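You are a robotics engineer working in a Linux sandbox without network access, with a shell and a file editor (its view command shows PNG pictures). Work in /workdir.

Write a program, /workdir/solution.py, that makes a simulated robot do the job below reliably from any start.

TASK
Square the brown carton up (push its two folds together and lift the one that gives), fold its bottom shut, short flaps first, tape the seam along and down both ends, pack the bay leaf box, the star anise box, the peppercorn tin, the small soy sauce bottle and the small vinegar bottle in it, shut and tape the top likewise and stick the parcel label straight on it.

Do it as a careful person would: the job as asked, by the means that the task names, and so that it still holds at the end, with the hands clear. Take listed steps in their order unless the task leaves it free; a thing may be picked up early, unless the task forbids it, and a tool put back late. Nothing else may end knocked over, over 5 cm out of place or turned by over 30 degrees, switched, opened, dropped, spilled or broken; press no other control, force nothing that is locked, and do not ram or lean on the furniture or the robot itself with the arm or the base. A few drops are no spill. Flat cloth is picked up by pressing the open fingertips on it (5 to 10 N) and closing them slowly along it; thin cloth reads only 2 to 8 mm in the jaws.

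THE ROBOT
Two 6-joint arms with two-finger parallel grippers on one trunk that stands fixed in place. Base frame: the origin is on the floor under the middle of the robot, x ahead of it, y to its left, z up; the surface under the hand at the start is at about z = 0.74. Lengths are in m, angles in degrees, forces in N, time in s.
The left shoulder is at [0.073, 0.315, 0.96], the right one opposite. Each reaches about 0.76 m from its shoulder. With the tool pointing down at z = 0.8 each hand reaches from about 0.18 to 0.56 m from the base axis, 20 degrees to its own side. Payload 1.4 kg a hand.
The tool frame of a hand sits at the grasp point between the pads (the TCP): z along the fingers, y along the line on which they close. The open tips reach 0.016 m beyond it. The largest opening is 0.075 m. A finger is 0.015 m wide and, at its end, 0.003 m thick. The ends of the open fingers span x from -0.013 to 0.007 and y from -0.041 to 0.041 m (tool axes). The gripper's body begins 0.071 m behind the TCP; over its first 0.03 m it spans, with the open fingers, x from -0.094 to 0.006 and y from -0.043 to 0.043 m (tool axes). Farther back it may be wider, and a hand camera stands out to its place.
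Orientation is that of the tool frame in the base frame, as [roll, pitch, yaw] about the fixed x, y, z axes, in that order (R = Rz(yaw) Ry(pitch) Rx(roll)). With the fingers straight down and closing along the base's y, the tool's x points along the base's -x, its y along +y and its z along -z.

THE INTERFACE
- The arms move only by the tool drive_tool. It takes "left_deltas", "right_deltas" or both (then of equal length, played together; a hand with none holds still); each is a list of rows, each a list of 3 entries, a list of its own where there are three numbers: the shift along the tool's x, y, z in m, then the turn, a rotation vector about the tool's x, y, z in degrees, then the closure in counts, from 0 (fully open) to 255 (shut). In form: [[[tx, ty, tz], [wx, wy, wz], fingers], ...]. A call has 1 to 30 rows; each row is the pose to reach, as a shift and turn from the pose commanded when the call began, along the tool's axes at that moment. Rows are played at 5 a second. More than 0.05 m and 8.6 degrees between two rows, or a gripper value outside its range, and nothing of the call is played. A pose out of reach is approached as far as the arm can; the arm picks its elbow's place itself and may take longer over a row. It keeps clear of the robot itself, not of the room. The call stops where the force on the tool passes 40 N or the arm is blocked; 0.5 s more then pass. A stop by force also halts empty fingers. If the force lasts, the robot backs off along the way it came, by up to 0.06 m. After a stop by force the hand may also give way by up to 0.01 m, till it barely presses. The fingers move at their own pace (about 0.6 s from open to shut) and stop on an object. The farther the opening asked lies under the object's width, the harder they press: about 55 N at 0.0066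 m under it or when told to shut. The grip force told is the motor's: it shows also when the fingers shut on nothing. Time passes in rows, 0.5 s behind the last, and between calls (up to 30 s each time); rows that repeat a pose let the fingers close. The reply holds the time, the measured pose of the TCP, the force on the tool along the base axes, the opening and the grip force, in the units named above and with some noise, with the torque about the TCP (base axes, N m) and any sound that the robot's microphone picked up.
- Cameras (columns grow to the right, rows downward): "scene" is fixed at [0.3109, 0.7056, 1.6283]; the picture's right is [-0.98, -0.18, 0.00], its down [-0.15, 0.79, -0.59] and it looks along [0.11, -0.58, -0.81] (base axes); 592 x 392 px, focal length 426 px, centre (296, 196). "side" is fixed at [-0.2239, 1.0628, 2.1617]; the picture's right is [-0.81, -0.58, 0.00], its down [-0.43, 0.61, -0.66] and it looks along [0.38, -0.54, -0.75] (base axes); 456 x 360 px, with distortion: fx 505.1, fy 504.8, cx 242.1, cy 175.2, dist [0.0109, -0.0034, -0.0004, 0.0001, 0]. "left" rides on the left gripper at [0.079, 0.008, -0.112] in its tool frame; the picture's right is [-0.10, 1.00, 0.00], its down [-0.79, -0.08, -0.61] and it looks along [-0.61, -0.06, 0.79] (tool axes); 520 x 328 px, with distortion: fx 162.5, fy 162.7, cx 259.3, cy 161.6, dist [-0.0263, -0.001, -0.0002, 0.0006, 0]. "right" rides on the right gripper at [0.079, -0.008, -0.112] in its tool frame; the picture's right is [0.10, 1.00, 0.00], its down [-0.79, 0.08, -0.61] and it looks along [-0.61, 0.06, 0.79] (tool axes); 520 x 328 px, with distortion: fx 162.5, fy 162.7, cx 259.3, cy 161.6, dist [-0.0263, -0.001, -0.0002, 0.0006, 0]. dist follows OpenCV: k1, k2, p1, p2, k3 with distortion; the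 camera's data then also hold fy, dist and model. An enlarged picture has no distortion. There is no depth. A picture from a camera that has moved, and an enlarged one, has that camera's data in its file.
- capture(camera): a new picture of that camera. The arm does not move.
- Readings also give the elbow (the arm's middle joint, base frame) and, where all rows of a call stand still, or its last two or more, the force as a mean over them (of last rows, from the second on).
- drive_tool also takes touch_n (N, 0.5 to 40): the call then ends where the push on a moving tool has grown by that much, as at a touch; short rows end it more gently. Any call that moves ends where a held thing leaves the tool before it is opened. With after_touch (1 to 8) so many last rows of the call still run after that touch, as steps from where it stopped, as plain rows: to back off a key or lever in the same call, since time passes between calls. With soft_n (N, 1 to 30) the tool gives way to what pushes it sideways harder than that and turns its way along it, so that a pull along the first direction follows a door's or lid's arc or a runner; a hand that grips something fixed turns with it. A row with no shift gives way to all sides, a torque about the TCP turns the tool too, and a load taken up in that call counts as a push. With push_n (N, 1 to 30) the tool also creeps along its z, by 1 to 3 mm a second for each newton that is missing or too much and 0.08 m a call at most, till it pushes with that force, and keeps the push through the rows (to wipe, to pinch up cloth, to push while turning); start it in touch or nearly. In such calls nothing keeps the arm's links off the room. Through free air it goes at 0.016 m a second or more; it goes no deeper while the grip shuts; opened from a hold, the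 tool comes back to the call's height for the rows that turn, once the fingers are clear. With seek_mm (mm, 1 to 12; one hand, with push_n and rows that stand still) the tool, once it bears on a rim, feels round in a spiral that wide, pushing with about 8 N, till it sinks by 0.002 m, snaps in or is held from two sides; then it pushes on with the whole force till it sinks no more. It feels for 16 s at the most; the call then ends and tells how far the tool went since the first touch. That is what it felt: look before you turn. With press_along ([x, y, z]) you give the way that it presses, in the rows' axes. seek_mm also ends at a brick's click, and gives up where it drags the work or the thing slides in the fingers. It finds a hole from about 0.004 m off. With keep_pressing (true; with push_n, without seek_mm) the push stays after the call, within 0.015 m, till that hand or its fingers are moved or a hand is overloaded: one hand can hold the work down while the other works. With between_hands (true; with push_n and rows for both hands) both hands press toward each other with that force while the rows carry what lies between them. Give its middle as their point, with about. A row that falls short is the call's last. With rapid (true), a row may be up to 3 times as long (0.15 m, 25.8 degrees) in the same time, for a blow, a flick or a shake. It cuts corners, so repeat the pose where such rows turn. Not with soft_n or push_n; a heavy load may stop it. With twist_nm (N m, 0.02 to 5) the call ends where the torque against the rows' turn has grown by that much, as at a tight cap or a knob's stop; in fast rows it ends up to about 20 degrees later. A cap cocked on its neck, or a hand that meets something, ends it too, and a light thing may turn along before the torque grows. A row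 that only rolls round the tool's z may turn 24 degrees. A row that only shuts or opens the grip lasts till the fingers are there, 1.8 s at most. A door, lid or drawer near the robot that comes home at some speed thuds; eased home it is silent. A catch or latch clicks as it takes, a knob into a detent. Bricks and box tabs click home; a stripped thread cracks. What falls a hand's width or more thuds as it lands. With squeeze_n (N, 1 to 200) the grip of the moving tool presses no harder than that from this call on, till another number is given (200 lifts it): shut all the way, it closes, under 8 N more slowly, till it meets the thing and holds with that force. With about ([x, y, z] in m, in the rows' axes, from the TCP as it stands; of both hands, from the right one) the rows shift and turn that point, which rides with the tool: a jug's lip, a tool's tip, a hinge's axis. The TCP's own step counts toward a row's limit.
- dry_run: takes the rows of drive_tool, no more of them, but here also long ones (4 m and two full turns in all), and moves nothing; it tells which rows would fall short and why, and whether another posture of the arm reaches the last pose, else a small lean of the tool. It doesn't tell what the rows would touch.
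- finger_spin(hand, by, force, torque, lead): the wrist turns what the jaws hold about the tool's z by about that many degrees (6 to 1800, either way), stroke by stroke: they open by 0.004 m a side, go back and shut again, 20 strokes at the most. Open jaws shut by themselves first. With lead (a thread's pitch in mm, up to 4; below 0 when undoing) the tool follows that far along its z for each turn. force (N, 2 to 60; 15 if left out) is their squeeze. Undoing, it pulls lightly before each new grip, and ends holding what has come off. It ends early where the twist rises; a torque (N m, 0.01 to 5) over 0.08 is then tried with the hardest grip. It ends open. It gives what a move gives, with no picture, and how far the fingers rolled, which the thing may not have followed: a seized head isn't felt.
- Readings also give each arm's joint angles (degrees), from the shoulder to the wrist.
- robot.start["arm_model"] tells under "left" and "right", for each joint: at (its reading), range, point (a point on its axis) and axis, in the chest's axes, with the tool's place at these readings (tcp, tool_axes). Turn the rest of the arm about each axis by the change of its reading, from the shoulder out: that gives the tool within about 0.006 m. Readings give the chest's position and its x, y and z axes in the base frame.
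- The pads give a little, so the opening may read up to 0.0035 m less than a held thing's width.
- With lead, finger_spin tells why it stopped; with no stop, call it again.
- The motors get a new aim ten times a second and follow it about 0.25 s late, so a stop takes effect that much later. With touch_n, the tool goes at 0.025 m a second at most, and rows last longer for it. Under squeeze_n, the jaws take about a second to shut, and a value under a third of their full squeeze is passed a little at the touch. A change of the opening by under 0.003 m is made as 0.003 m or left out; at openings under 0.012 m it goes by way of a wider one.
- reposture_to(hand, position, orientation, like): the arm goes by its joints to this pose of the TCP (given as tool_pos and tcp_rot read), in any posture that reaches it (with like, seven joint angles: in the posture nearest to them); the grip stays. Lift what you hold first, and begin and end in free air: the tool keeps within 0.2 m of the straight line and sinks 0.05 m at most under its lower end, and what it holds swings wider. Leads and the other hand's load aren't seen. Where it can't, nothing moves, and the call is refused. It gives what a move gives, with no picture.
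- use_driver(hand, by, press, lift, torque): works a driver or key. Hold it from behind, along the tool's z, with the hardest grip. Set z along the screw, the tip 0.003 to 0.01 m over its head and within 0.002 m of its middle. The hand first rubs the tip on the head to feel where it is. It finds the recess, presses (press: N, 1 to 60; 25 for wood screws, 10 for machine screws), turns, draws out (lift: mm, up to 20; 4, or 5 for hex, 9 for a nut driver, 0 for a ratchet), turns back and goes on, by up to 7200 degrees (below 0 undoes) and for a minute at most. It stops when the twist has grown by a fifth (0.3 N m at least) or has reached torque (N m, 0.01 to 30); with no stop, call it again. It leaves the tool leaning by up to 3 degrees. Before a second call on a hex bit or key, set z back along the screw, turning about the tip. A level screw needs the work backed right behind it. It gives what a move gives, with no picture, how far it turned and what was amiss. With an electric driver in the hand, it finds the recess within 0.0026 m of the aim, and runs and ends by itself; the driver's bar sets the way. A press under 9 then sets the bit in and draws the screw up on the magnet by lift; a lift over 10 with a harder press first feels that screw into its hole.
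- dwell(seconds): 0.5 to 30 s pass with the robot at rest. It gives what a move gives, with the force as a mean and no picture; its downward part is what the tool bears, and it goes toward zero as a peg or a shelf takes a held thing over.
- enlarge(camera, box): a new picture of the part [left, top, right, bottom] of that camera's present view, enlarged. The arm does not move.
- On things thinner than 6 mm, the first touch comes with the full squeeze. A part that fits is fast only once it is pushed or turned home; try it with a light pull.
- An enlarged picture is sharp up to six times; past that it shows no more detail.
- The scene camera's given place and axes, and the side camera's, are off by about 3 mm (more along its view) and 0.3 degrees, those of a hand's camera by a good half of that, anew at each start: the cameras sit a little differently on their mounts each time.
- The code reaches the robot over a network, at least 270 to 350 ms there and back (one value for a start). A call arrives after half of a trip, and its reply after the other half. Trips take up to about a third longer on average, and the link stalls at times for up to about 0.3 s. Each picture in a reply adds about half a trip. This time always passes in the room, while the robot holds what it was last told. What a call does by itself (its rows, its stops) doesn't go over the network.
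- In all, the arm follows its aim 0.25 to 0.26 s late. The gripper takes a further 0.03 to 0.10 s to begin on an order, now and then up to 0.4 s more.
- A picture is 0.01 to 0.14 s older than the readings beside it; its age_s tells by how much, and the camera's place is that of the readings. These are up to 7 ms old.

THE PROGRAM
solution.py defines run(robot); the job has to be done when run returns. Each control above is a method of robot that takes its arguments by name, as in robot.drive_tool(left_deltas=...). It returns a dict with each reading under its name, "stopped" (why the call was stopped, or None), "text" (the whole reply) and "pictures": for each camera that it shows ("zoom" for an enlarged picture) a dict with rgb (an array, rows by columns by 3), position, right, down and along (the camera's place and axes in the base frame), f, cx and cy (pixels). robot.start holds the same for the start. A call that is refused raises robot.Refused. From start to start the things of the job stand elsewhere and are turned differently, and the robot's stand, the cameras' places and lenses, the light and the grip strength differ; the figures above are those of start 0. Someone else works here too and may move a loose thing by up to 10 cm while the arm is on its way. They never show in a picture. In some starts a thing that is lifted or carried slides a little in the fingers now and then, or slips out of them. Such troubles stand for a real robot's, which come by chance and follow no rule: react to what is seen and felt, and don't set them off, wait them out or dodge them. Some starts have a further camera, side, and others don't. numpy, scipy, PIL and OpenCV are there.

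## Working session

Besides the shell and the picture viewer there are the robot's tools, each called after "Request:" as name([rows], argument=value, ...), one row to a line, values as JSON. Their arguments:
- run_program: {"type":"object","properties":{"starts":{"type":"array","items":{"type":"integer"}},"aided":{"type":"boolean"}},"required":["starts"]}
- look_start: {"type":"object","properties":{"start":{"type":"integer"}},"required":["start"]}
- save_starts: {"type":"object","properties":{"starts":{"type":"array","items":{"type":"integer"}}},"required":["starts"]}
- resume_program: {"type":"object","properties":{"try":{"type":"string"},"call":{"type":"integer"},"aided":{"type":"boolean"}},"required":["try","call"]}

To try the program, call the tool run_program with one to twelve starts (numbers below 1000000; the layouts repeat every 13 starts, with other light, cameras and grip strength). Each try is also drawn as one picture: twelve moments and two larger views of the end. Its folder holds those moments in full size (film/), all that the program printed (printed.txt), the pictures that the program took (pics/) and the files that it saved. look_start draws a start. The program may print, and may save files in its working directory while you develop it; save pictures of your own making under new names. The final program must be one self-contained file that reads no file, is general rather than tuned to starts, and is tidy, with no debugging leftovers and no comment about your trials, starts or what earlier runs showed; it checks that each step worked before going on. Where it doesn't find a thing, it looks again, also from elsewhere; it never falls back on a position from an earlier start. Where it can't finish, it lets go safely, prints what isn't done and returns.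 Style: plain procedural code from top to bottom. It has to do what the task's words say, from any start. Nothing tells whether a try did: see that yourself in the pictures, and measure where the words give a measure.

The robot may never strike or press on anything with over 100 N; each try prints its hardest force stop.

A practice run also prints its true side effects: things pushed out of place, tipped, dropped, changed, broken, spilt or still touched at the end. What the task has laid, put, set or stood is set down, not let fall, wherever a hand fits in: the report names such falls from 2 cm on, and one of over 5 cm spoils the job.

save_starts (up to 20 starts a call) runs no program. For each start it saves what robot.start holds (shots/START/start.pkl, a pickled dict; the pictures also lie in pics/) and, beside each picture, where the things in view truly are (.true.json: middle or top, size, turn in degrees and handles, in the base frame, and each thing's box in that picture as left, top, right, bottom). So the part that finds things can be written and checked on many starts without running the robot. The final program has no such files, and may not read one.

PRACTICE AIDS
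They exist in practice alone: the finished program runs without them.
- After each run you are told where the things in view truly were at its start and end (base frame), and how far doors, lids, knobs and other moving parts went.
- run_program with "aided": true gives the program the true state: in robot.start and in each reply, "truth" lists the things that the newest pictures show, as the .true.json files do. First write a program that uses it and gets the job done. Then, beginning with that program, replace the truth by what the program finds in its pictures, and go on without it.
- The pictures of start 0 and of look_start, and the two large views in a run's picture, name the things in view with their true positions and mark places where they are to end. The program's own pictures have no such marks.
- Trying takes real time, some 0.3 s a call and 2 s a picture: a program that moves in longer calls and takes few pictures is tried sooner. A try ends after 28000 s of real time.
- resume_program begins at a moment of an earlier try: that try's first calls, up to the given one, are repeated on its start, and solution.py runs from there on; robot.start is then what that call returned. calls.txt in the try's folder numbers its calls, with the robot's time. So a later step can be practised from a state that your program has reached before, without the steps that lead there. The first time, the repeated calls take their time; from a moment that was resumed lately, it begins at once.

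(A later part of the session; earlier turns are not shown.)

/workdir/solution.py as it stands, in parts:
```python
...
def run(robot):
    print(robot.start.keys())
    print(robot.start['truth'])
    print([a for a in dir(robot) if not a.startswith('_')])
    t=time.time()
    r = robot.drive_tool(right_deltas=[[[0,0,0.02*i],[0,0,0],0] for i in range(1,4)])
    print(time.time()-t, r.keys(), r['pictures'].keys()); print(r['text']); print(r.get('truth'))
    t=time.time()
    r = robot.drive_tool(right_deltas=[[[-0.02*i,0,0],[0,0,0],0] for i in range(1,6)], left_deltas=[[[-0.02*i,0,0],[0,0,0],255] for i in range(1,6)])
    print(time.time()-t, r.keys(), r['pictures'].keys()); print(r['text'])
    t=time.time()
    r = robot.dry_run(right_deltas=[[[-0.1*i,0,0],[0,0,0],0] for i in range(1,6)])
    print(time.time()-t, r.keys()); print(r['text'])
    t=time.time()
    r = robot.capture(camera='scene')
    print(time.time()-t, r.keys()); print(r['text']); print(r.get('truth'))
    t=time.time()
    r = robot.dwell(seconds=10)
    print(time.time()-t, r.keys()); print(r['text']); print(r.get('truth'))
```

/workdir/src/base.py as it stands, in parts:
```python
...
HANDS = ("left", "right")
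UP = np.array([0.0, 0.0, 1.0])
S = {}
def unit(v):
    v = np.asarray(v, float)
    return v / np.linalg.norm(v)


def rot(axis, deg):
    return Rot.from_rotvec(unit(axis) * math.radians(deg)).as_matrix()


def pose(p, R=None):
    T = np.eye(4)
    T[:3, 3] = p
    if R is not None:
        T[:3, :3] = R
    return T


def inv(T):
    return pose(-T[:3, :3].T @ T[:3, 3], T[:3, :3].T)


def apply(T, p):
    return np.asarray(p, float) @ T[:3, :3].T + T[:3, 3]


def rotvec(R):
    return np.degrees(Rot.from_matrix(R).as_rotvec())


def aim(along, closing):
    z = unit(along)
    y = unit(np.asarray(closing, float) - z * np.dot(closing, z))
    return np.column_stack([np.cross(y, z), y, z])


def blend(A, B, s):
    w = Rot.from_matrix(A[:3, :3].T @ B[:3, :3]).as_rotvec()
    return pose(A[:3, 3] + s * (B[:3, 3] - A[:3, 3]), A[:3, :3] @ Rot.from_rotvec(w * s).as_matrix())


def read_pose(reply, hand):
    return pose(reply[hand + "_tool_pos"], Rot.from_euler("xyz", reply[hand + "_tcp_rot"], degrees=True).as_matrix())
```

```bash
cd /workdir && cat > src/kin.py <<'E'


JOINTS = (0, 1, 3, 4, 5, 6)


def load_arms(start):
    chest = pose(start["chest position"], np.array(start["chest axes"], float).T)
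    S["arm"] = {}
    for hand in HANDS:
        m = start["arm_model"][hand]
        tool = Rot.from_matrix(np.array(m["tool_axes"], float).T).as_matrix()
        S["arm"][hand] = dict(
            at=np.array([m["at"][j] for j in JOINTS], float),
            low=np.array([m["range"][j][0] for j in JOINTS], float),
            high=np.array([m["range"][j][1] for j in JOINTS], float),
            point=[apply(chest, m["point"][j]) for j in JOINTS],
            axis=[chest[:3, :3] @ unit(m["axis"][j]) for j in JOINTS],
            tool=chest @ pose(m["tcp"], tool))


def forward(hand, q):
    arm = S["arm"][hand]
    R, t = np.eye(3), np.zeros(3)
    points, axes = [], []
    for a, p, d in zip(arm["axis"], arm["point"], np.radians(q - arm["at"])):
        points.append(R @ p + t)
        axes.append(R @ a)
        K = np.array([[0, -a[2], a[1]], [a[2], 0, -a[0]], [-a[1], a[0], 0]])
        Q = np.eye(3) + math.sin(d) * K + (1 - math.cos(d)) * K @ K
        t = t + R @ (p - Q @ p)
        R = R @ Q
    return pose(t, R) @ arm["tool"], np.array(points), np.array(axes)


def inverse(hand, T, q=None):
    """Joint angles for a tool pose, and the least distance of any joint from its ends (degrees)."""
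    arm = S["arm"][hand]
    if q is None:
        side = 1 if hand == "left" else -1
        wrist = apply(T, [-0.044, 0, -0.13]) - arm["point"][0]
        q = np.array([-side * math.degrees(math.atan2(wrist[1], wrist[0])), 25, 95, 50, 90, 0], float)
    q = np.array(q, float)
    for _ in range(40):
        F, points, axes = forward(hand, q)
        e = np.r_[T[:3, 3] - F[:3, 3], 0.2 * Rot.from_matrix(T[:3, :3] @ F[:3, :3].T).as_rotvec()]
        if e @ e < 1e-8:
            return q, float(min((q - arm["low"]).min(), (arm["high"] - q).min(), q[2] - 28))
        J = np.vstack([np.cross(axes, F[:3, 3] - points).T, 0.2 * axes.T])
        step = np.degrees(np.linalg.solve(J.T @ J + 1e-5 * np.eye(6), J.T @ e))
        q = q + step * min(1.0, 25 / np.abs(step).max())
        q[5] = (q[5] + 180) % 360 - 180
    return q, -99.0
E
cat > tmp/lib.py <<'E'
import pickle,sys
exec(open('/workdir/src/base.py').read())
exec(open('/workdir/src/kin.py').read())
st=pickle.load(open('/workdir/shots/0/start.pkl','rb'))
load_arms(st)
E
cat > tmp/t1.py <<'E'
exec(open('/workdir/tmp/lib.py').read())
print(forward('right',np.array([-14.0, 28.3, 82.0, 69.7, 90.7, -14.0]))[0])
print(forward('left',np.array([-36.5, 19.5, 80.6, 79.2, 90.4, -36.5]))[0])
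for q in ([0,0,90,0,90,0],[0,0,0,0,90,0],[0,0,90,90,90,0]):
    T,p,a=forward('right',np.array(q,float)); print(q);print(T[:3]);print(p)
# radial reach map for the right arm in own plane
for tilt in (-20,0,15,30,45,60,75,90):
    print('tilt',tilt)
    for z in (1.05,1.0,0.95,0.9,0.85,0.8,0.75):
        ok=[]
        for r in np.arange(0.1,0.8,0.01):
            R=aim([math.sin(math.radians(tilt)),0,-math.cos(math.radians(tilt))],[0,1,0])
            q,m=inverse('right',pose([0.06+r,-0.3,z],R))
            if m>2: ok.append(r)
        print('  z',z, (round(min(ok),2),round(max(ok),2)) if ok else None,end='')
    print()
E
python3 tmp/t1.py
```

```text
[[-1.     -0.     -0.003   0.3996]
 [-0.      0.9999 -0.012  -0.3977]
 [ 0.003  -0.012  -0.9999  0.9237]
 [ 0.      0.      0.      1.    ]]
[[-1.     -0.0002  0.0057  0.307 ]
 [-0.0001  0.9999  0.0129  0.5168]
 [-0.0057  0.0129 -0.9999  0.9845]
 [ 0.      0.      0.      1.    ]]
[0, 0, 90, 0, 90, 0]
[[-0.      0.0001  1.      0.5654]
 [-0.      1.     -0.0001 -0.3   ]
 [-1.     -0.     -0.      1.2401]]
[[ 0.0601 -0.3     0.9192]
 [ 0.0801 -0.3     0.9601]
 [ 0.0801 -0.2999  1.2241]
 [ 0.3251 -0.3     1.2841]
 [ 0.3991 -0.3     1.3236]
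 [ 0.4344 -0.3     1.2841]]
[0, 0, 0, 0, 90, 0]
[[ 1.      0.      0.      0.064 ]
 [-0.      1.     -0.0001 -0.3   ]
 [-0.      0.0001  1.      1.7094]]
[[ 0.0601 -0.3     0.9192]
 [ 0.0801 -0.3     0.9601]
 [ 0.0801 -0.2999  1.2241]
 [ 0.02   -0.3     1.4691]
 [-0.0195 -0.3     1.5431]
 [ 0.0201 -0.3     1.5784]]
[0, 0, 90, 90, 90, 0]
[[-1.     -0.     -0.      0.2811]
 [-0.      1.     -0.0001 -0.3   ]
 [ 0.     -0.0001 -1.      1.0438]]
[[ 0.0601 -0.3     0.9192]
 [ 0.0801 -0.3     0.9601]
 [ 0.0801 -0.2999  1.2241]
 [ 0.3251 -0.3     1.2841]
 [ 0.3646 -0.3     1.2101]
 [ 0.3251 -0.3     1.1748]]
tilt -20
  z 1.05 None  z 1.0 None  z 0.95 (np.float64(0.1), np.float64(0.24))  z 0.9 (np.float64(0.1), np.float64(0.32))  z 0.85 (np.float64(0.1), np.float64(0.36))  z 0.8 (np.float64(0.1), np.float64(0.39))  z 0.75 (np.float64(0.1), np.float64(0.4))
tilt 0
  z 1.05 None  z 1.0 (np.float64(0.11), np.float64(0.34))  z 0.95 (np.float64(0.1), np.float64(0.41))  z 0.9 (np.float64(0.1), np.float64(0.45))  z 0.85 (np.float64(0.1), np.float64(0.47))  z 0.8 (np.float64(0.1), np.float64(0.48))  z 0.75 (np.float64(0.1), np.float64(0.48))
tilt 15
  z 1.05 (np.float64(0.14), np.float64(0.4))  z 1.0 (np.float64(0.1), np.float64(0.46))  z 0.95 (np.float64(0.1), np.float64(0.49))  z 0.9 (np.float64(0.1), np.float64(0.51))  z 0.85 (np.float64(0.1), np.float64(0.53))  z 0.8 (np.float64(0.1), np.float64(0.54))  z 0.75 (np.float64(0.13), np.float64(0.54))
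tilt 30
  z 1.05 (np.float64(0.1), np.float64(0.5))  z 1.0 (np.float64(0.1), np.float64(0.53))  z 0.95 (np.float64(0.1), np.float64(0.56))  z 0.9 (np.float64(0.1), np.float64(0.58))  z 0.85 (np.float64(0.1), np.float64(0.59))  z 0.8 (np.float64(0.17), np.float64(0.6))  z 0.75 (np.float64(0.2), np.float64(0.61))
tilt 45
  z 1.05 (np.float64(0.1), np.float64(0.57))  z 1.0 (np.float64(0.1), np.float64(0.6))  z 0.95 (np.float64(0.1), np.float64(0.63))  z 0.9 (np.float64(0.12), np.float64(0.65))  z 0.85 (np.float64(0.19), np.float64(0.66))  z 0.8 (np.float64(0.25), np.float64(0.66))  z 0.75 (np.float64(0.26), np.float64(0.66))
tilt 60
  z 1.05 (np.float64(0.1), np.float64(0.65))  z 1.0 (np.float64(0.12), np.float64(0.67))  z 0.95 (np.float64(0.16), np.float64(0.69))  z 0.9 (np.float64(0.19), np.float64(0.7))  z 0.85 (np.float64(0.29), np.float64(0.71))  z 0.8 (np.float64(0.3), np.float64(0.71))  z 0.75 (np.float64(0.34), np.float64(0.71))
tilt 75
  z 1.05 (np.float64(0.16), np.float64(0.71))  z 1.0 (np.float64(0.2), np.float64(0.73))  z 0.95 (np.float64(0.22), np.float64(0.74))  z 0.9 (np.float64(0.33), np.float64(0.74))  z 0.85 (np.float64(0.35), np.float64(0.75))  z 0.8 (np.float64(0.43), np.float64(0.74))  z 0.75 (np.float64(0.48), np.float64(0.74))
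tilt 90
  z 1.05 (np.float64(0.23), np.float64(0.75))  z 1.0 (np.float64(0.31), np.float64(0.76))  z 0.95 (np.float64(0.35), np.float64(0.77))  z 0.9 (np.float64(0.48), np.float64(0.77))  z 0.85 (np.float64(0.54), np.float64(0.76))  z 0.8 (np.float64(0.58), np.float64(0.75))  z 0.75 (np.float64(0.6), np.float64(0.74))
```

```bash
cd /workdir && cat > src/move.py <<'E'


OPEN, SHUT = 0, 255


def counts(width):
    return int(np.clip(round(255 * (1 - width / 0.075)), 0, 255))


def begin(robot):
    S["robot"] = robot
    S["reply"] = robot.start
    load_arms(robot.start)
    S["cmd"] = {h: read_pose(robot.start, h) for h in HANDS}
    S["grip"] = {h: OPEN for h in HANDS}


def here(hand):
    return read_pose(S["reply"], hand)


def joints(hand):
    return np.array(S["reply"][hand + "_joint angles"], float)[list(JOINTS)]


def width(hand):
    return S["reply"][hand + "_grip_width"]


def line(A, B, step=0.03, turn=7.0):
    n = max(1, math.ceil(np.linalg.norm(B[:3, 3] - A[:3, 3]) / step), math.ceil(np.linalg.norm(rotvec(A[:3, :3].T @ B[:3, :3])) / turn))
    return [blend(A, B, (i + 1) / n) for i in range(n)]


def play(paths, grips=None, **options):
    """Plays lists of commanded poses, one list a hand; returns why it stopped, or None."""
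    n = max(len(p) for p in paths.values())
    S["grip"].update(grips or {})
    for first in range(0, n, 30):
        rows, ends = {}, {}
        for hand, path in paths.items():
            back = inv(S["cmd"][hand])
            part = [path[min(i, len(path) - 1)] for i in range(first, min(n, first + 30))]
            rows[hand + "_deltas"] = [[(back @ T)[:3, 3].tolist(), rotvec((back @ T)[:3, :3]).tolist(), S["grip"][hand]] for T in part]
            ends[hand] = part[-1]
        S["reply"] = S["robot"].drive_tool(**rows, **options)
        S["cmd"].update(ends)
        if S["reply"]["stopped"]:
            for hand in paths:
                S["cmd"][hand] = here(hand)
            return S["reply"]["stopped"]
    return None


def route(hand, goals, step=0.03, turn=7.0):
    path, last = [], S["cmd"][hand]
    for T in goals:
        path += line(last, T, step, turn)
        last = T
    return path


def go(hand, *goals, step=0.03, turn=7.0, grip=None, **options):
    return play({hand: route(hand, goals, step, turn)}, None if grip is None else {hand: grip}, **options)


def settle(hand, T, tries=2, near=0.0015):
    for _ in range(tries):
        M = here(hand)
        if np.linalg.norm(T[:3, 3] - M[:3, 3]) < near:
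            break
        C = S["cmd"][hand]
        go(hand, pose(C[:3, 3] + T[:3, 3] - M[:3, 3], T[:3, :3] @ M[:3, :3].T @ C[:3, :3]))


def fingers(hand, grip, **options):
    play({hand: [S["cmd"][hand]] * 2}, {hand: grip}, **options)


def moved(T, d):
    return pose(T[:3, 3] + np.asarray(d, float), T[:3, :3])


def leaning(heading, tilt, roll=0.0):
    """Tool axes for fingers that lean from straight down toward a heading; roll 0 closes them crosswise."""
    return rot(UP, heading) @ rot([0, 1, 0], -tilt) @ np.diag([-1.0, 1, -1]) @ rot(UP, roll)


def heading(hand, p):
    d = np.asarray(p, float) - S["arm"][hand]["point"][0]
    return math.degrees(math.atan2(d[1], d[0]))
E
cat > src/dbg.py <<'E'


LOG = open("log.txt", "w")
SHOTS = []


def log(*a):
    print(*a, file=LOG, flush=True)


def state(tag, *hands):
    r = S["reply"]
    s = f"[{tag}] t={r['time_s']} stop={r['stopped']}"
    for h in hands:
        M, C = here(h), S["cmd"][h]
        s += f"\n   {h} p={M[:3,3]} lag={(M[:3,3]-C[:3,3])*1000} rlag={np.round(rotvec(M[:3,:3]@C[:3,:3].T),1)} F={r[h+'_contact_force']} T={r[h+'_wrist_torque']} w={r[h+'_grip_width']} q={joints(h)}"
    log(s)


def cam_project(c, p):
    d = np.asarray(p, float) - c["position"]
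    return np.array([c["cx"] + c["f"] * (d @ c["right"]) / (d @ c["along"]), c["cy"] + c["f"] * (d @ c["down"]) / (d @ c["along"])]), d @ c["along"]


def note_truth(r):
    for t in r.get("truth") or []:
        S.setdefault("truth", {})[t["name"]] = t
    S["fresh"] = {t["name"]: t for t in r.get("truth") or []}


def shot(tag, cam="scene", p=None, radius=0.2, box=None):
    robot = S["robot"]
    if p is not None:
        c = S["fixed"][cam]
        uv, z = cam_project(c, p)
        h, w = c["shape"]
        ry = min(c["f"] * radius / z, h / 2 - 1)
        rx = min(ry * w / h, w / 2 - 1)
        uv = np.clip(uv, [rx, ry], [w - rx, h - ry])
        box = [uv[0] - rx, uv[1] - ry, uv[0] + rx, uv[1] + ry]
    if box is None:
        r = robot.capture(camera=cam)
        pic = r["pictures"][cam]
    else:
        r = robot.enlarge(camera=cam, box=[int(round(b)) for b in box])
        pic = r["pictures"]["zoom"]
    note_truth(r)
    im = cv2.resize(np.ascontiguousarray(pic["rgb"][..., ::-1]), (592, 392))
    cv2.putText(im, tag, (4, 16), cv2.FONT_HERSHEY_SIMPLEX, 0.55, (0, 255, 255), 2)
    SHOTS.append(im)
    for k in range(0, len(SHOTS), 9):
        ims = SHOTS[k:k + 9]
        n = 3 if len(ims) > 4 else 2
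        ims = ims + [np.zeros_like(im)] * (-len(ims) % n)
        cv2.imwrite(f"m{k//9}.jpg", np.vstack([np.hstack(ims[i:i + n]) for i in range(0, len(ims), n)]), [1, 90])
    return pic


def tr(*keys):
    out = []
    for n, t in S["fresh"].items():
        if any(k in n for k in keys) and "inside" not in n:
            if "now" in t:
                out.append(f"{n.replace('brown carton ','')}={t['now']}")
            else:
                out.append(f"{n} c={t['centre']} yaw={t['yaw']} tilt={t['tilt']} z={t.get('foot_top_z')} {t.get('handles','')}")
    log("   truth:", "; ".join(out))


def dbg_begin(robot, fixed=None):
    import pickle
    S["fixed"] = {}
    for cam in ("scene", "side"):
        pic = (robot.start.get("pictures") or {}).get(cam)
        if pic is None:
            try:
                r = robot.capture(camera=cam)
                pic = r["pictures"][cam]
                note_truth(r)
            except Exception as e:
                continue
        S["fixed"][cam] = dict(pic, shape=pic["rgb"].shape[:2])
    note_truth(robot.start)
E
cat > mk.sh <<'E'
#!/bin/bash
cd /workdir; cat src/base.py src/kin.py src/move.py src/dbg.py "$@" > solution.py; python3 -m py_compile solution.py
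E
chmod +x mk.sh; mkdir -p exp; cat > exp/e1.py <<'E'

def run(robot):
    begin(robot); dbg_begin(robot)
    g = S['truth']['red tape gun']
    hp = np.array(g['handles'][0])
    # close views of the gun
    P = np.array([0.44,-0.30,0.88])
    T = pose(P, leaning(0, 0))
    go('right', T); settle('right', T); state('above','right')
    shot('top','right')
    shot('topz','right',box=[130,80,390,244])
    T = pose([0.50,-0.29,0.86], leaning(0, 0))
    go('right', T); settle('right', T); state('above','right')
    shot('top2','right')
    shot('top2z','right',box=[195,100,325,182])
    shot('roller','scene',[0.6,-0.33,0.77],0.05)
    shot('roller','side',[0.6,-0.33,0.77],0.08)
    shot('hand','scene',P+[0.05,0,0.05],0.18)
    shot('hand','side',P+[0.05,0,0.05],0.18)
    shot('lhand','side',here('left')[:3,3]+[0,0,0.05],0.15)
E
./mk.sh exp/e1.py
```

```text
(no output)
```

Request:
run_program(starts=[0], aided=true)

```text
start 0: the program ran to its end; ended at 12 s after 13 calls; force stops 0; side effects: none; picture: runs/004_start0/film.png
truly, at the start (base frame, m): brown carton middle [0.419, 0.047, 0.742], turned -91.0 degrees; bay leaf box middle [0.67, 0.404, 0.76], turned 139.0 degrees; brown carton inside top [0.375, 0.048, 0.818], turned -91.0 degrees; star anise box middle [0.585, 0.306, 0.764], turned 139.0 degrees; peppercorn tin middle [0.497, 0.33, 0.772], turned 139.0 degrees; small soy sauce bottle middle [0.633, 0.49, 0.784], turned 139.0 degrees; small vinegar bottle middle [0.564, 0.41, 0.784], turned 139.0 degrees; parcel label middle [0.461, -0.459, 0.815], turned -94.0 degrees; label feeder middle [0.487, -0.461, 0.777], turned -94.0 degrees; red tape gun middle [0.469, -0.287, 0.769], turned -4.0 degrees; brown carton right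 bottom flap middle [0.33, -0.136, 0.744], turned to -0.0 degrees (shut 90.0, open 0.0); brown carton back bottom flap middle [0.327, -0.101, 0.751], turned to 0.0 degrees (shut 90.0, open 0.0); brown carton back wall middle [0.416, -0.103, 0.751], turned to 178.0 degrees (shut 90.0, open 0.0); brown carton back top flap middle [0.504, -0.105, 0.751], turned to 0.0 degrees (shut 90.0, open 0.0)
truly, at the end (base frame, m): brown carton middle [0.419, 0.047, 0.742], turned -91.0 degrees; bay leaf box middle [0.67, 0.404, 0.76], turned 139.0 degrees; brown carton inside top [0.375, 0.048, 0.818], turned -91.0 degrees; star anise box middle [0.585, 0.306, 0.764], turned 139.0 degrees; peppercorn tin middle [0.497, 0.33, 0.772], turned 139.0 degrees; small soy sauce bottle middle [0.633, 0.49, 0.784], turned 139.0 degrees; small vinegar bottle middle [0.564, 0.41, 0.784], turned 139.0 degrees; parcel label middle [0.461, -0.459, 0.815], turned -94.0 degrees; red tape gun middle [0.469, -0.287, 0.769], turned -4.0 degrees; label feeder middle [0.487, -0.461, 0.777], turned -94.0 degrees; brown carton right top flap middle [0.5, -0.14, 0.744], turned to -0.0 degrees (shut 90.0, open 0.0); brown carton right wall middle [0.415, -0.138, 0.744], turned to 2.0 degrees (shut 90.0, open 0.0); brown carton back top flap middle [0.504, -0.105, 0.751], turned to 0.0 degrees (shut 90.0, open 0.0); brown carton back wall middle [0.416, -0.103, 0.751], turned to 178.0 degrees (shut 90.0, open 0.0); brown carton right bottom flap middle [0.33, -0.136, 0.744], turned to -0.0 degrees (shut 90.0, open 0.0); brown carton back bottom flap middle [0.327, -0.101, 0.751], turned to 0.0 degrees (shut 90.0, open 0.0)
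truly, parts that move: brown carton right bottom flap turns from 90 (shut) to 0 (open) degrees: -0 at the start, -0 to -0 on the way, -0 at the end; brown carton back bottom flap turns from 90 (shut) to 0 (open) degrees: 0 at the start, 0 to 0 on the way, 0 at the end; brown carton back wall turns from 90 (shut) to 0 (open) degrees: 178 at the start, 178 to 178 on the way, 178 at the end; brown carton back top flap turns from 90 (shut) to 0 (open) degrees: 0 at the start, 0 to 0 on the way, 0 at the end; brown carton front top flap turns from 90 (shut) to 0 (open) degrees: 0 at the start, 0 to 0 on the way, 0 at the end; brown carton front bottom flap turns from 90 (shut) to 0 (open) degrees: 0 at the start, 0 to 0 on the way, 0 at the end; brown carton right wall turns from 90 (shut) to 0 (open) degrees: 2 at the start, 2 to 2 on the way, 2 at the end; brown carton right top flap turns from 90 (shut) to 0 (open) degrees: -0 at the start, -0 to -0 on the way, -0 at the end
```

```bash
cd /workdir && cat > last.sh <<'E'
#!/bin/bash
d=$(ls -d /workdir/runs/* | sort -V | tail -1); echo $d; cat $d/log.txt; rm -f /workdir/tmp/m?.jpg; cp $d/m*.jpg /workdir/tmp/ 2>/dev/null; tail -n 5 $d/printed.txt | cut -c1-300; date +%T
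E
chmod +x last.sh; ./last.sh
```

```text
/workdir/runs/004_start0
[above] t=3.2 stop=None
   right p=[ 0.4401 -0.301   0.8799] lag=[-1.9 -3.3  1.7] rlag=[-0.4 -0.4  0.2] F=[-6.3, -0.5, 0.2] T=[-0.04, 0.02, 0.05] w=0.0751 q=[-0.1 36.4 79.3 64.1 90.2 -0.1]
[above] t=7.2 stop=None
   right p=[ 0.5    -0.2901  0.8606] lag=[ 0.4 -1.9  3.9] rlag=[-0.2 -0.7  0.3] F=[-0.2, -0.1, 0.8] T=[-0.04, -0.01, 0.02] w=0.0751 q=[ 1.2 53.4 54.1 72.4 90.1  1.1]
12:04:43
```

View /workdir/tmp/m0.jpg

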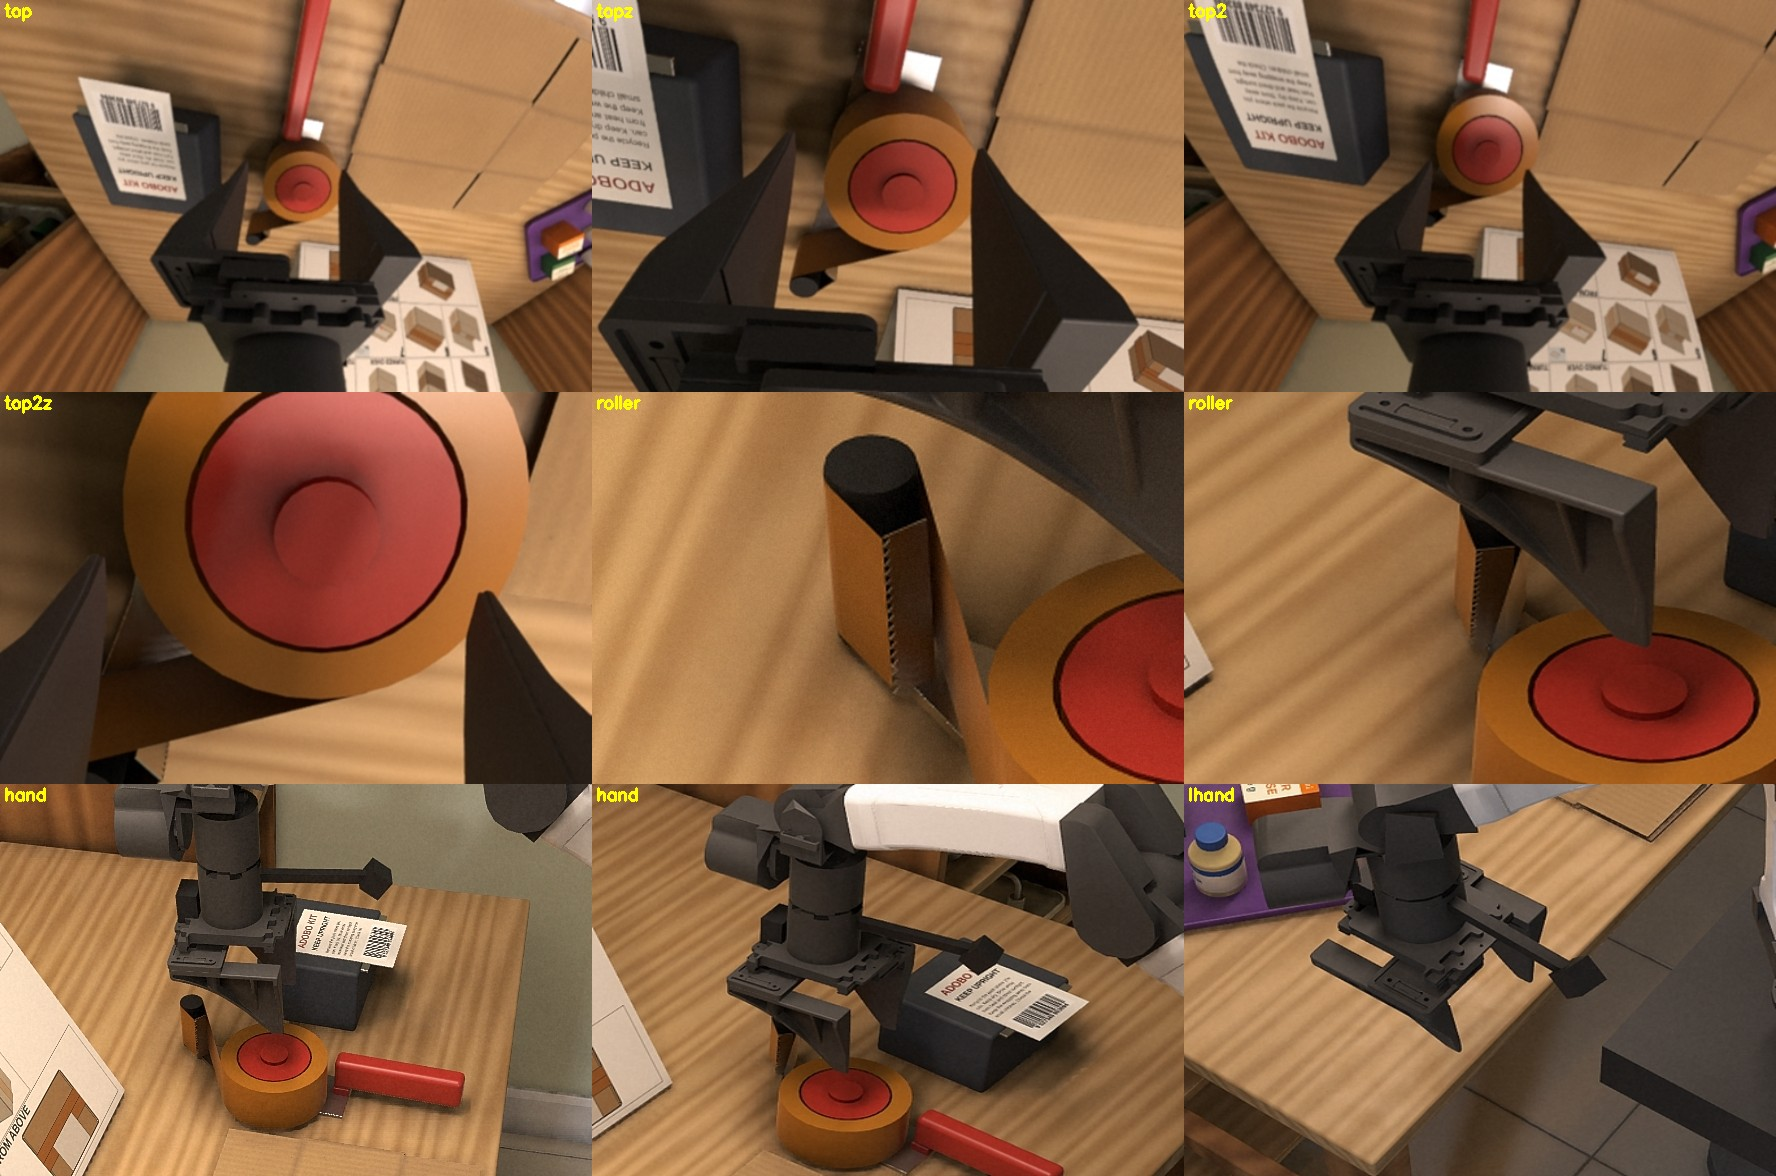

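```bash
cd /workdir && cat >> tmp/lib.py <<'E'
import json,glob
def loadpic(path):
    c=json.load(open(path.replace('.png','.json')))
    c={k:(np.array(v) if isinstance(v,list) else v) for k,v in c.items()}
    c['rgb']=cv2.imread(path)[...,::-1].copy()
    return c
def ray_(c,u,v):
    return c['along']+c['right']*(u-c['cx'])/c['f']+c['down']*(v-c['cy'])/c['f']
def onz(c,u,v,z):
    d=ray_(c,u,v); return c['position']+d*(z-c['position'][2])/d[2]
def proj_(c,P):
    d=np.asarray(P,float)-c['position']; z=d@c['along']
    x,y=d@c['right']/z,d@c['down']/z
    if 'dist' in c:
        k1,k2,p1,p2,k3=c['dist']; r2=x*x+y*y; s=1+k1*r2+k2*r2*r2
        x,y=x*s+2*p1*x*y+p2*(r2+2*x*x),y*s+p1*(r2+2*y*y)+2*p2*x*y
    return np.stack([c['cx']+c['f']*x,c['cy']+c.get('fy',c['f'])*y],-1)
def ortho_(c,T,xr,yr,res):
    xs=np.arange(xr[0],xr[1],res); ys=np.arange(yr[1],yr[0],-res)
    X,Y=np.meshgrid(xs,ys); P=apply(T,np.stack([X,Y,0*X],-1))
    uv=proj_(c,P).astype(np.float32)
    return cv2.remap(c['rgb'],uv[...,0],uv[...,1],cv2.INTER_CUBIC)
def grid(im,xr,yr,res,step=0.02):
    im=np.ascontiguousarray(im)
    for x in np.arange(math.ceil(xr[0]/step)*step,xr[1],step):
        u=int(round((x-xr[0])/res)); im[::4,min(u,im.shape[1]-1)]=(0,255,255); cv2.putText(im,f'{x*1000:.0f}',(u+1,10),0,0.35,(255,255,255),1)
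    for y in np.arange(math.ceil(yr[0]/step)*step,yr[1],step):
        v=int(round((yr[1]-y)/res)); im[min(v,im.shape[0]-1),::4]=(0,255,255); cv2.putText(im,f'{y*1000:.0f}',(1,v-1),0,0.35,(255,255,255),1)
    return im
E
cat > tmp/t2.py <<'E'
exec(open('/workdir/tmp/lib.py').read())
c=loadpic('runs/002_start0/pics/004_zoom.png')
out=[]
for z in (0.797,0.789,0.743):
    T=pose([0.469,-0.287,z],rot(UP,-4.1))
    xr,yr=(-0.17,0.18),(-0.08,0.08)
    out.append(grid(ortho_(c,T,xr,yr,0.0004),xr,yr,0.0004))
cv2.imwrite('tmp/a.png',np.vstack(out)[...,::-1])
E
python3 tmp/t2.py
```

```text
(no output)
```

View /workdir/tmp/a.png

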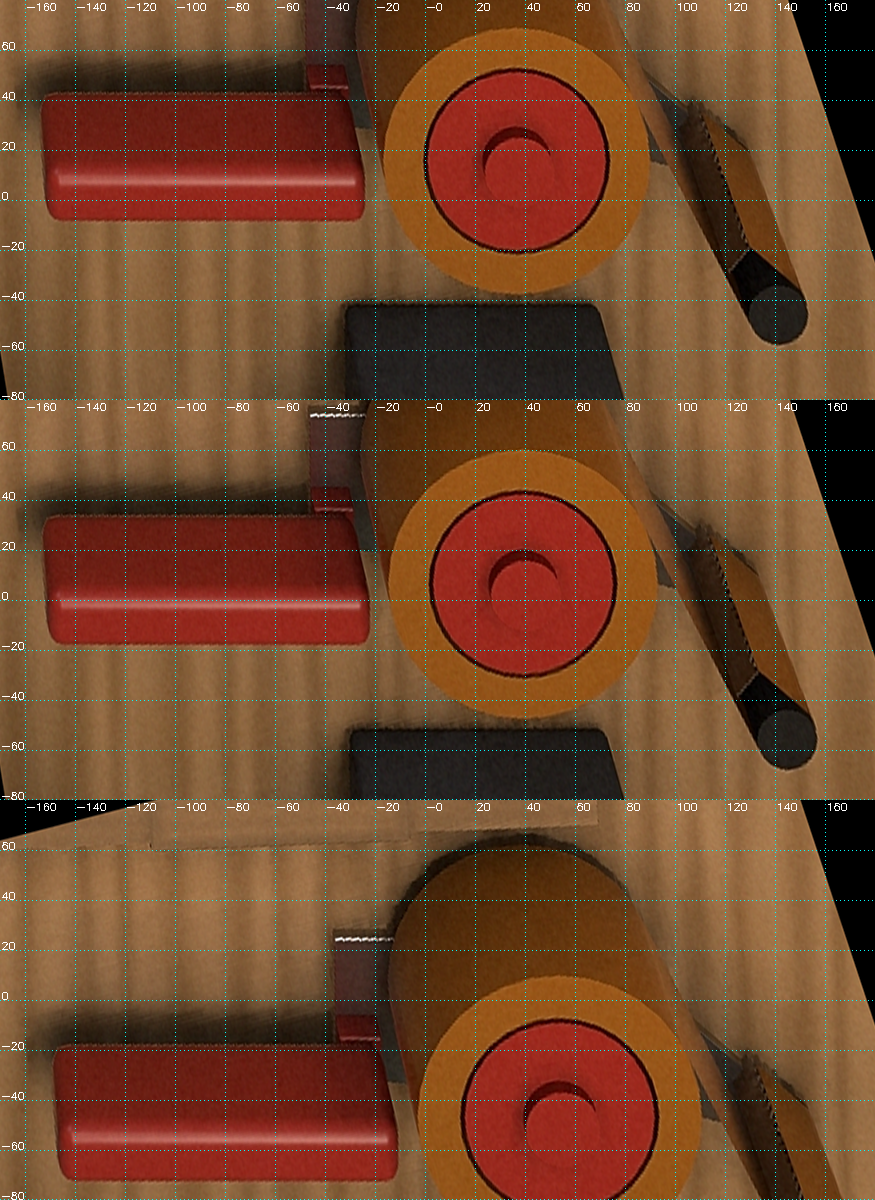

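```bash
cd /workdir && cat > exp/e2.py <<'E'

def gun_frame(t):
    return pose(t['centre'], rot(UP, t['yaw']))

def run(robot):
    begin(robot); dbg_begin(robot)
    G = gun_frame(S['truth']['red tape gun'])
    grasp = pose([-0.062,-0.017,-0.003], leaning(0, 42))
    T = G @ grasp
    A = moved(T,[-0.02,0,0.07])
    go('right', moved(A,[0,0,0.05]), A); settle('right', A); state('above','right')
    shot('above','right')
    go('right', T, step=0.015); settle('right', T); state('at','right')
    shot('at','right')
    shot('at','scene',T[:3,3],0.12)
    fingers('right', SHUT); state('shut','right')
    shot('shut','right'); 
    shot('shut','scene',G[:3,3],0.16); tr('gun')
    U = moved(T,[0,0,0.12])
    go('right', U, step=0.01); state('up','right')
    shot('up','right')
    shot('up','scene',G[:3,3]+[0,0,0.1],0.16); tr('gun'); log(S['fresh'].get('red tape gun'))
    robot.dwell(seconds=5)
    shot('up','side',G[:3,3]+[0,0,0.1],0.16); tr('gun')
E
./mk.sh exp/e2.py
```

```text
(no output)
```

Request:
run_program(starts=[0], aided=true)

```text
start 0: the program ran to its end; ended at 23 s after 15 calls; force stops 0; side effects: padala gun is still touched; picture: runs/005_start0/film.png
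truly, at the start (base frame, m): brown carton middle [0.419, 0.047, 0.742], turned -91.0 degrees; bay leaf box middle [0.67, 0.404, 0.76], turned 139.0 degrees; brown carton inside top [0.375, 0.048, 0.818], turned -91.0 degrees; star anise box middle [0.585, 0.306, 0.764], turned 139.0 degrees; peppercorn tin middle [0.497, 0.33, 0.772], turned 139.0 degrees; small soy sauce bottle middle [0.633, 0.49, 0.784], turned 139.0 degrees; small vinegar bottle middle [0.564, 0.41, 0.784], turned 139.0 degrees; parcel label middle [0.461, -0.459, 0.815], turned -94.0 degrees; label feeder middle [0.487, -0.461, 0.777], turned -94.0 degrees; red tape gun middle [0.469, -0.287, 0.769], turned -4.0 degrees; brown carton right bottom flap middle [0.33, -0.136, 0.744], turned to -0.0 degrees (shut 90.0, open 0.0); brown carton back bottom flap middle [0.327, -0.101, 0.751], turned to 0.0 degrees (shut 90.0, open 0.0); brown carton back wall middle [0.416, -0.103, 0.751], turned to 178.0 degrees (shut 90.0, open 0.0); brown carton back top flap middle [0.504, -0.105, 0.751], turned to 0.0 degrees (shut 90.0, open 0.0)
truly, at the end (base frame, m): brown carton middle [0.419, 0.047, 0.742], turned -91.0 degrees; bay leaf box middle [0.67, 0.404, 0.76], turned 139.0 degrees; brown carton inside top [0.375, 0.048, 0.818], turned -91.0 degrees; star anise box middle [0.585, 0.306, 0.764], turned 139.0 degrees; peppercorn tin middle [0.497, 0.33, 0.772], turned 139.0 degrees; small soy sauce bottle middle [0.633, 0.49, 0.784], turned 139.0 degrees; small vinegar bottle middle [0.564, 0.41, 0.784], turned 139.0 degrees; parcel label middle [0.461, -0.459, 0.815], turned -94.0 degrees; red tape gun middle [0.438, -0.285, 0.854], turned -2.0 degrees; brown carton right wall middle [0.415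, -0.138, 0.744], turned to 2.0 degrees (shut 90.0, open 0.0); brown carton right bottom flap middle [0.33, -0.136, 0.744], turned to -0.0 degrees (shut 90.0, open 0.0); label feeder middle [0.487, -0.461, 0.777], turned -94.0 degrees; brown carton back wall middle [0.416, -0.103, 0.751], turned to 178.0 degrees (shut 90.0, open 0.0); brown carton back bottom flap middle [0.327, -0.101, 0.751], turned to 0.0 degrees (shut 90.0, open 0.0); brown carton back top flap middle [0.504, -0.105, 0.751], turned to 0.0 degrees (shut 90.0, open 0.0); brown carton front bottom flap middle [0.331, 0.049, 0.742], turned to 0.0 degrees (shut 90.0, open 0.0)
truly, parts that move: brown carton right bottom flap turns from 90 (shut) to 0 (open) degrees: -0 at the start, -0 to -0 on the way, -0 at the end; brown carton back bottom flap turns from 90 (shut) to 0 (open) degrees: 0 at the start, 0 to 0 on the way, 0 at the end; brown carton back wall turns from 90 (shut) to 0 (open) degrees: 178 at the start, 178 to 178 on the way, 178 at the end; brown carton back top flap turns from 90 (shut) to 0 (open) degrees: 0 at the start, 0 to 0 on the way, 0 at the end; brown carton front bottom flap turns from 90 (shut) to 0 (open) degrees: 0 at the start, 0 to 0 on the way, 0 at the end; brown carton front top flap turns from 90 (shut) to 0 (open) degrees: 0 at the start, 0 to 0 on the way, 0 at the end; brown carton right wall turns from 90 (shut) to 0 (open) degrees: 2 at the start, 2 to 2 on the way, 2 at the end; brown carton right top flap turns from 90 (shut) to 0 (open) degrees: -0 at the start, -0 to -0 on the way, -0 at the end
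```

```bash
cd /workdir && ./last.sh
```

```text
/workdir/runs/005_start0
[above] t=3.6 stop=None
   right p=[ 0.3849 -0.3     0.8351] lag=[ 1.1697 -0.5326  2.9   ] rlag=[ 0.2 -0.4  0. ] F=[1.3, 0.1, 1.2] T=[-0.03, 0.03, 0.02] w=0.0751 q=[  1.2   0.3 149.4 -11.7  93.4   3.9]
[at] t=7.2 stop=None
   right p=[ 0.4063 -0.2995  0.7667] lag=[-1.1303  0.4674  0.6   ] rlag=[0.1 0.1 0.2] F=[-1.3, -0.9, 1.8] T=[0.02, 0.07, 0.0] w=0.0751 q=[  1.3  21.6 148.6 -32.2  93.5   3.9]
[shut] t=10.0 stop=None
   right p=[ 0.4074 -0.2995  0.767 ] lag=[-0.0303  0.4674  0.9   ] rlag=[ 0.2 -0.  -0.1] F=[-0.5, 0.1, 1.6] T=[0.03, -0.1, 0.03] w=0.0219 q=[  1.2  21.5 148.6 -32.3  93.5   4.1]
   truth: red tape gun c=[0.469, -0.285, 0.769] yaw=-2.0 tilt=0 z=[0.74, 0.799] [[0.375, -0.299, 0.769]]
[up] t=14.5 stop=None
   right p=[ 0.3779 -0.3006  0.8593] lag=[-28.0652  -0.9663 -26.7   ] rlag=[-0.4  7.   0. ] F=[-0.9, 0.7, -7.4] T=[-0.05, 0.24, 0.0] w=0.0219 q=[  1.3  -2.6 140.7   7.   93.7   3.8]
   truth: red tape gun c=[0.438, -0.285, 0.854] yaw=-2.0 tilt=7 z=[0.806, 0.901] [[0.344, -0.3, 0.864]]
{'name': 'red tape gun', 'centre': [0.438, -0.285, 0.854], 'size': [0.307, 0.125, 0.058], 'yaw': -2.0, 'tilt': 7, 'foot_top_z': [0.806, 0.901], 'handles': [[0.344, -0.3, 0.864]]}
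   truth: red tape gun c=[0.438, -0.285, 0.854] yaw=-2.0 tilt=6 z=[0.807, 0.901] [[0.345, -0.3, 0.865]]
12:06:55
```

View /workdir/tmp/m0.jpg

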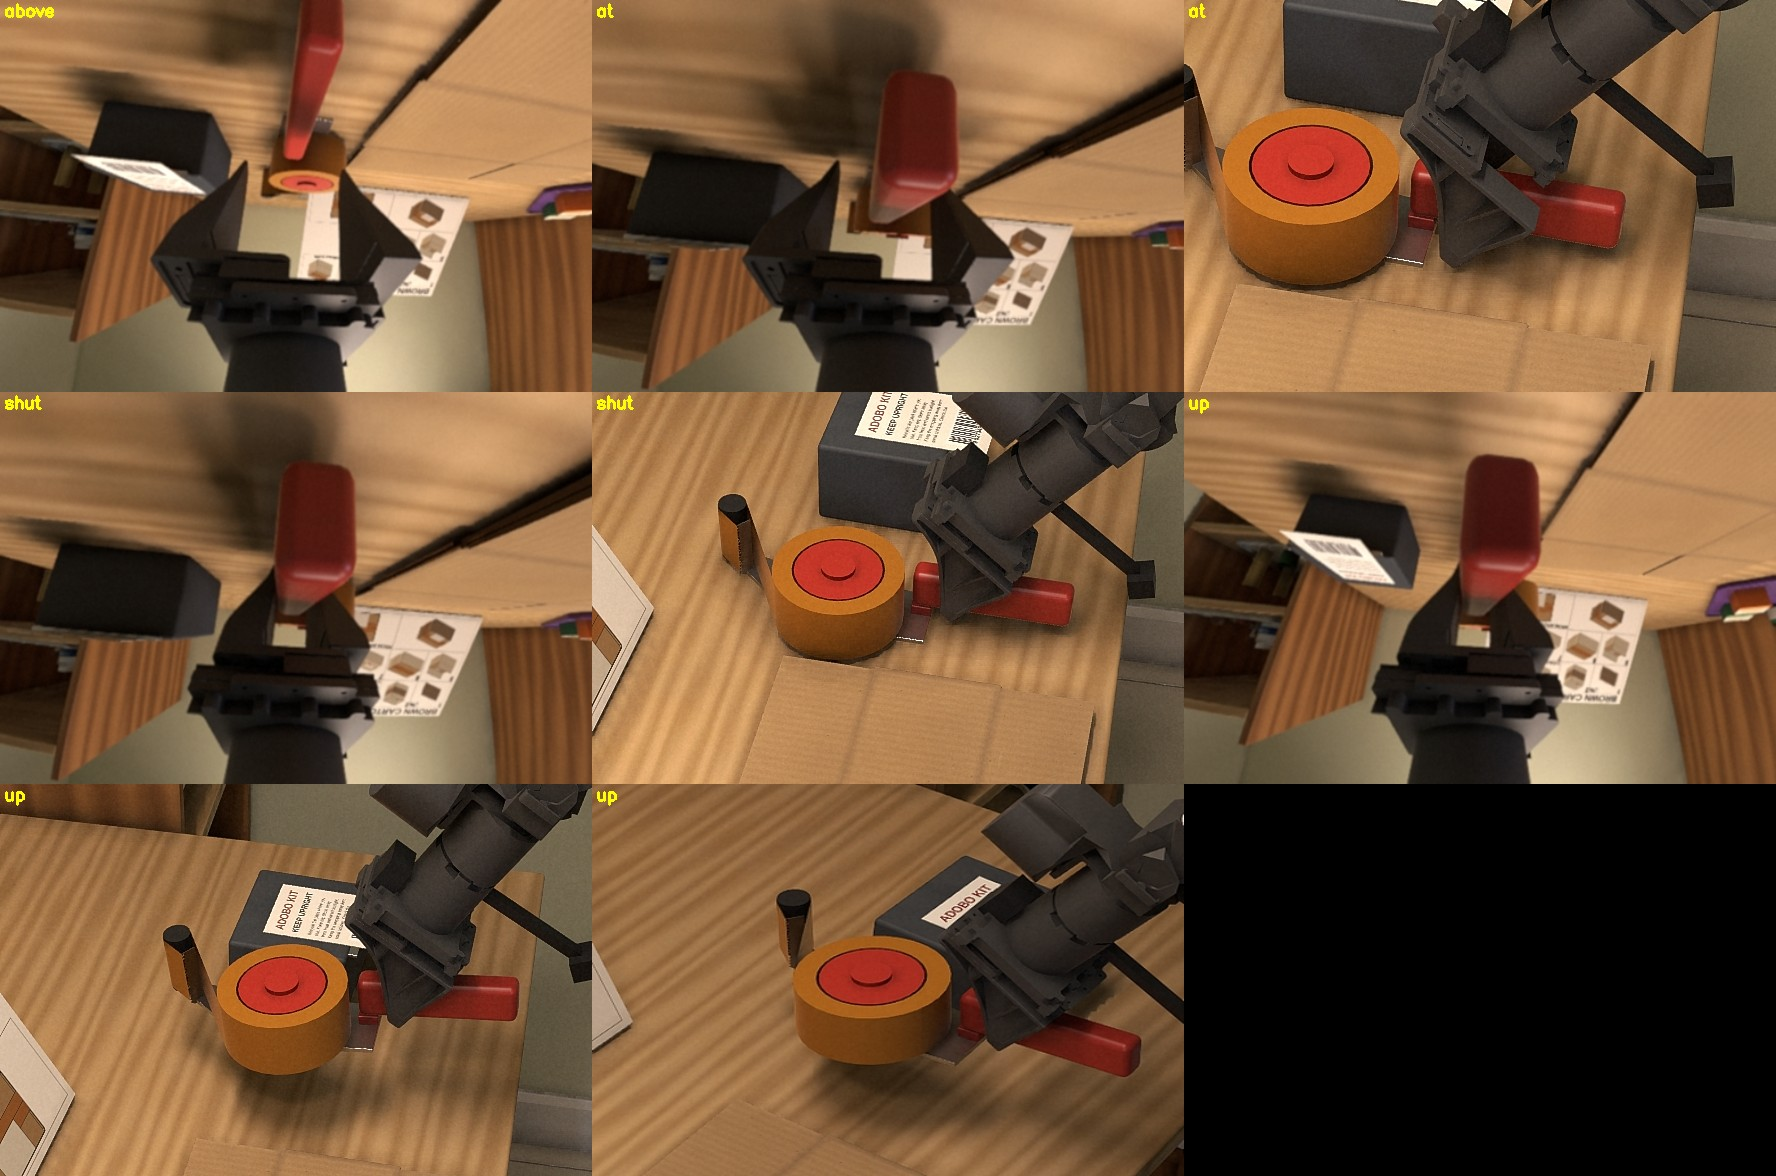

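```bash
cd /workdir && cat > exp/e3.py <<'E'
import pickle
def gun_frame(t):
    return pose(t['centre'], rot(UP, t['yaw']))
GRASP = pose([-0.062,-0.017,-0.003], leaning(0, 42))
def gun_at(roller, head, alpha):
    # nose toward heading, pitched down by alpha, blade side up
    R = rot(UP, head) @ rot([0,1,0], alpha) @ rot([1,0,0], 90)
    return pose(np.asarray(roller) - R @ [0.1415,-0.0505,0], R)

def run(robot):
    begin(robot); dbg_begin(robot)
    data=[]
    def rec(tag, look=True):
        S['reply']=robot.dwell(seconds=0.6)
        state(tag,'right')
        if look:
            shot(tag,'scene',here('right')[:3,3],0.3); tr('gun')
        data.append(dict(cmd=S['cmd']['right'],r={k:v for k,v in S['reply'].items() if k not in('pictures','truth','text')},gun=S['fresh'].get('red tape gun')))
        pickle.dump(data,open('data.pkl','wb'))
    G = gun_frame(S['truth']['red tape gun'])
    T = G @ GRASP
    A = moved(T,[-0.02,0,0.07])
    go('right', moved(A,[0,0,0.05]), A, T, step=0.02); settle('right', T)
    fingers('right', SHUT); rec('shut')
    go('right', moved(T,[0,0,0.15]), step=0.02); rec('up')
    go('right', moved(T,[0,0,0.25]), step=0.02); rec('up2')
    for roller, head, alpha in [((0.5,-0.1,0.95),0,30),((0.5,-0.1,0.87),0,60),((0.45,-0.05,0.87),0,85),((0.35,-0.05,0.87),0,45),((0.45,-0.1,0.87),-30,45),((0.45,-0.05,0.87),30,45),((0.48,-0.1,0.87),0,45)]:
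        P = gun_at(roller, head, alpha) @ GRASP
        log('ik', inverse('right',P))
        go('right', P, step=0.02); rec(f'{head},{alpha}')
E
./mk.sh exp/e3.py
```

```text
(no output)
```

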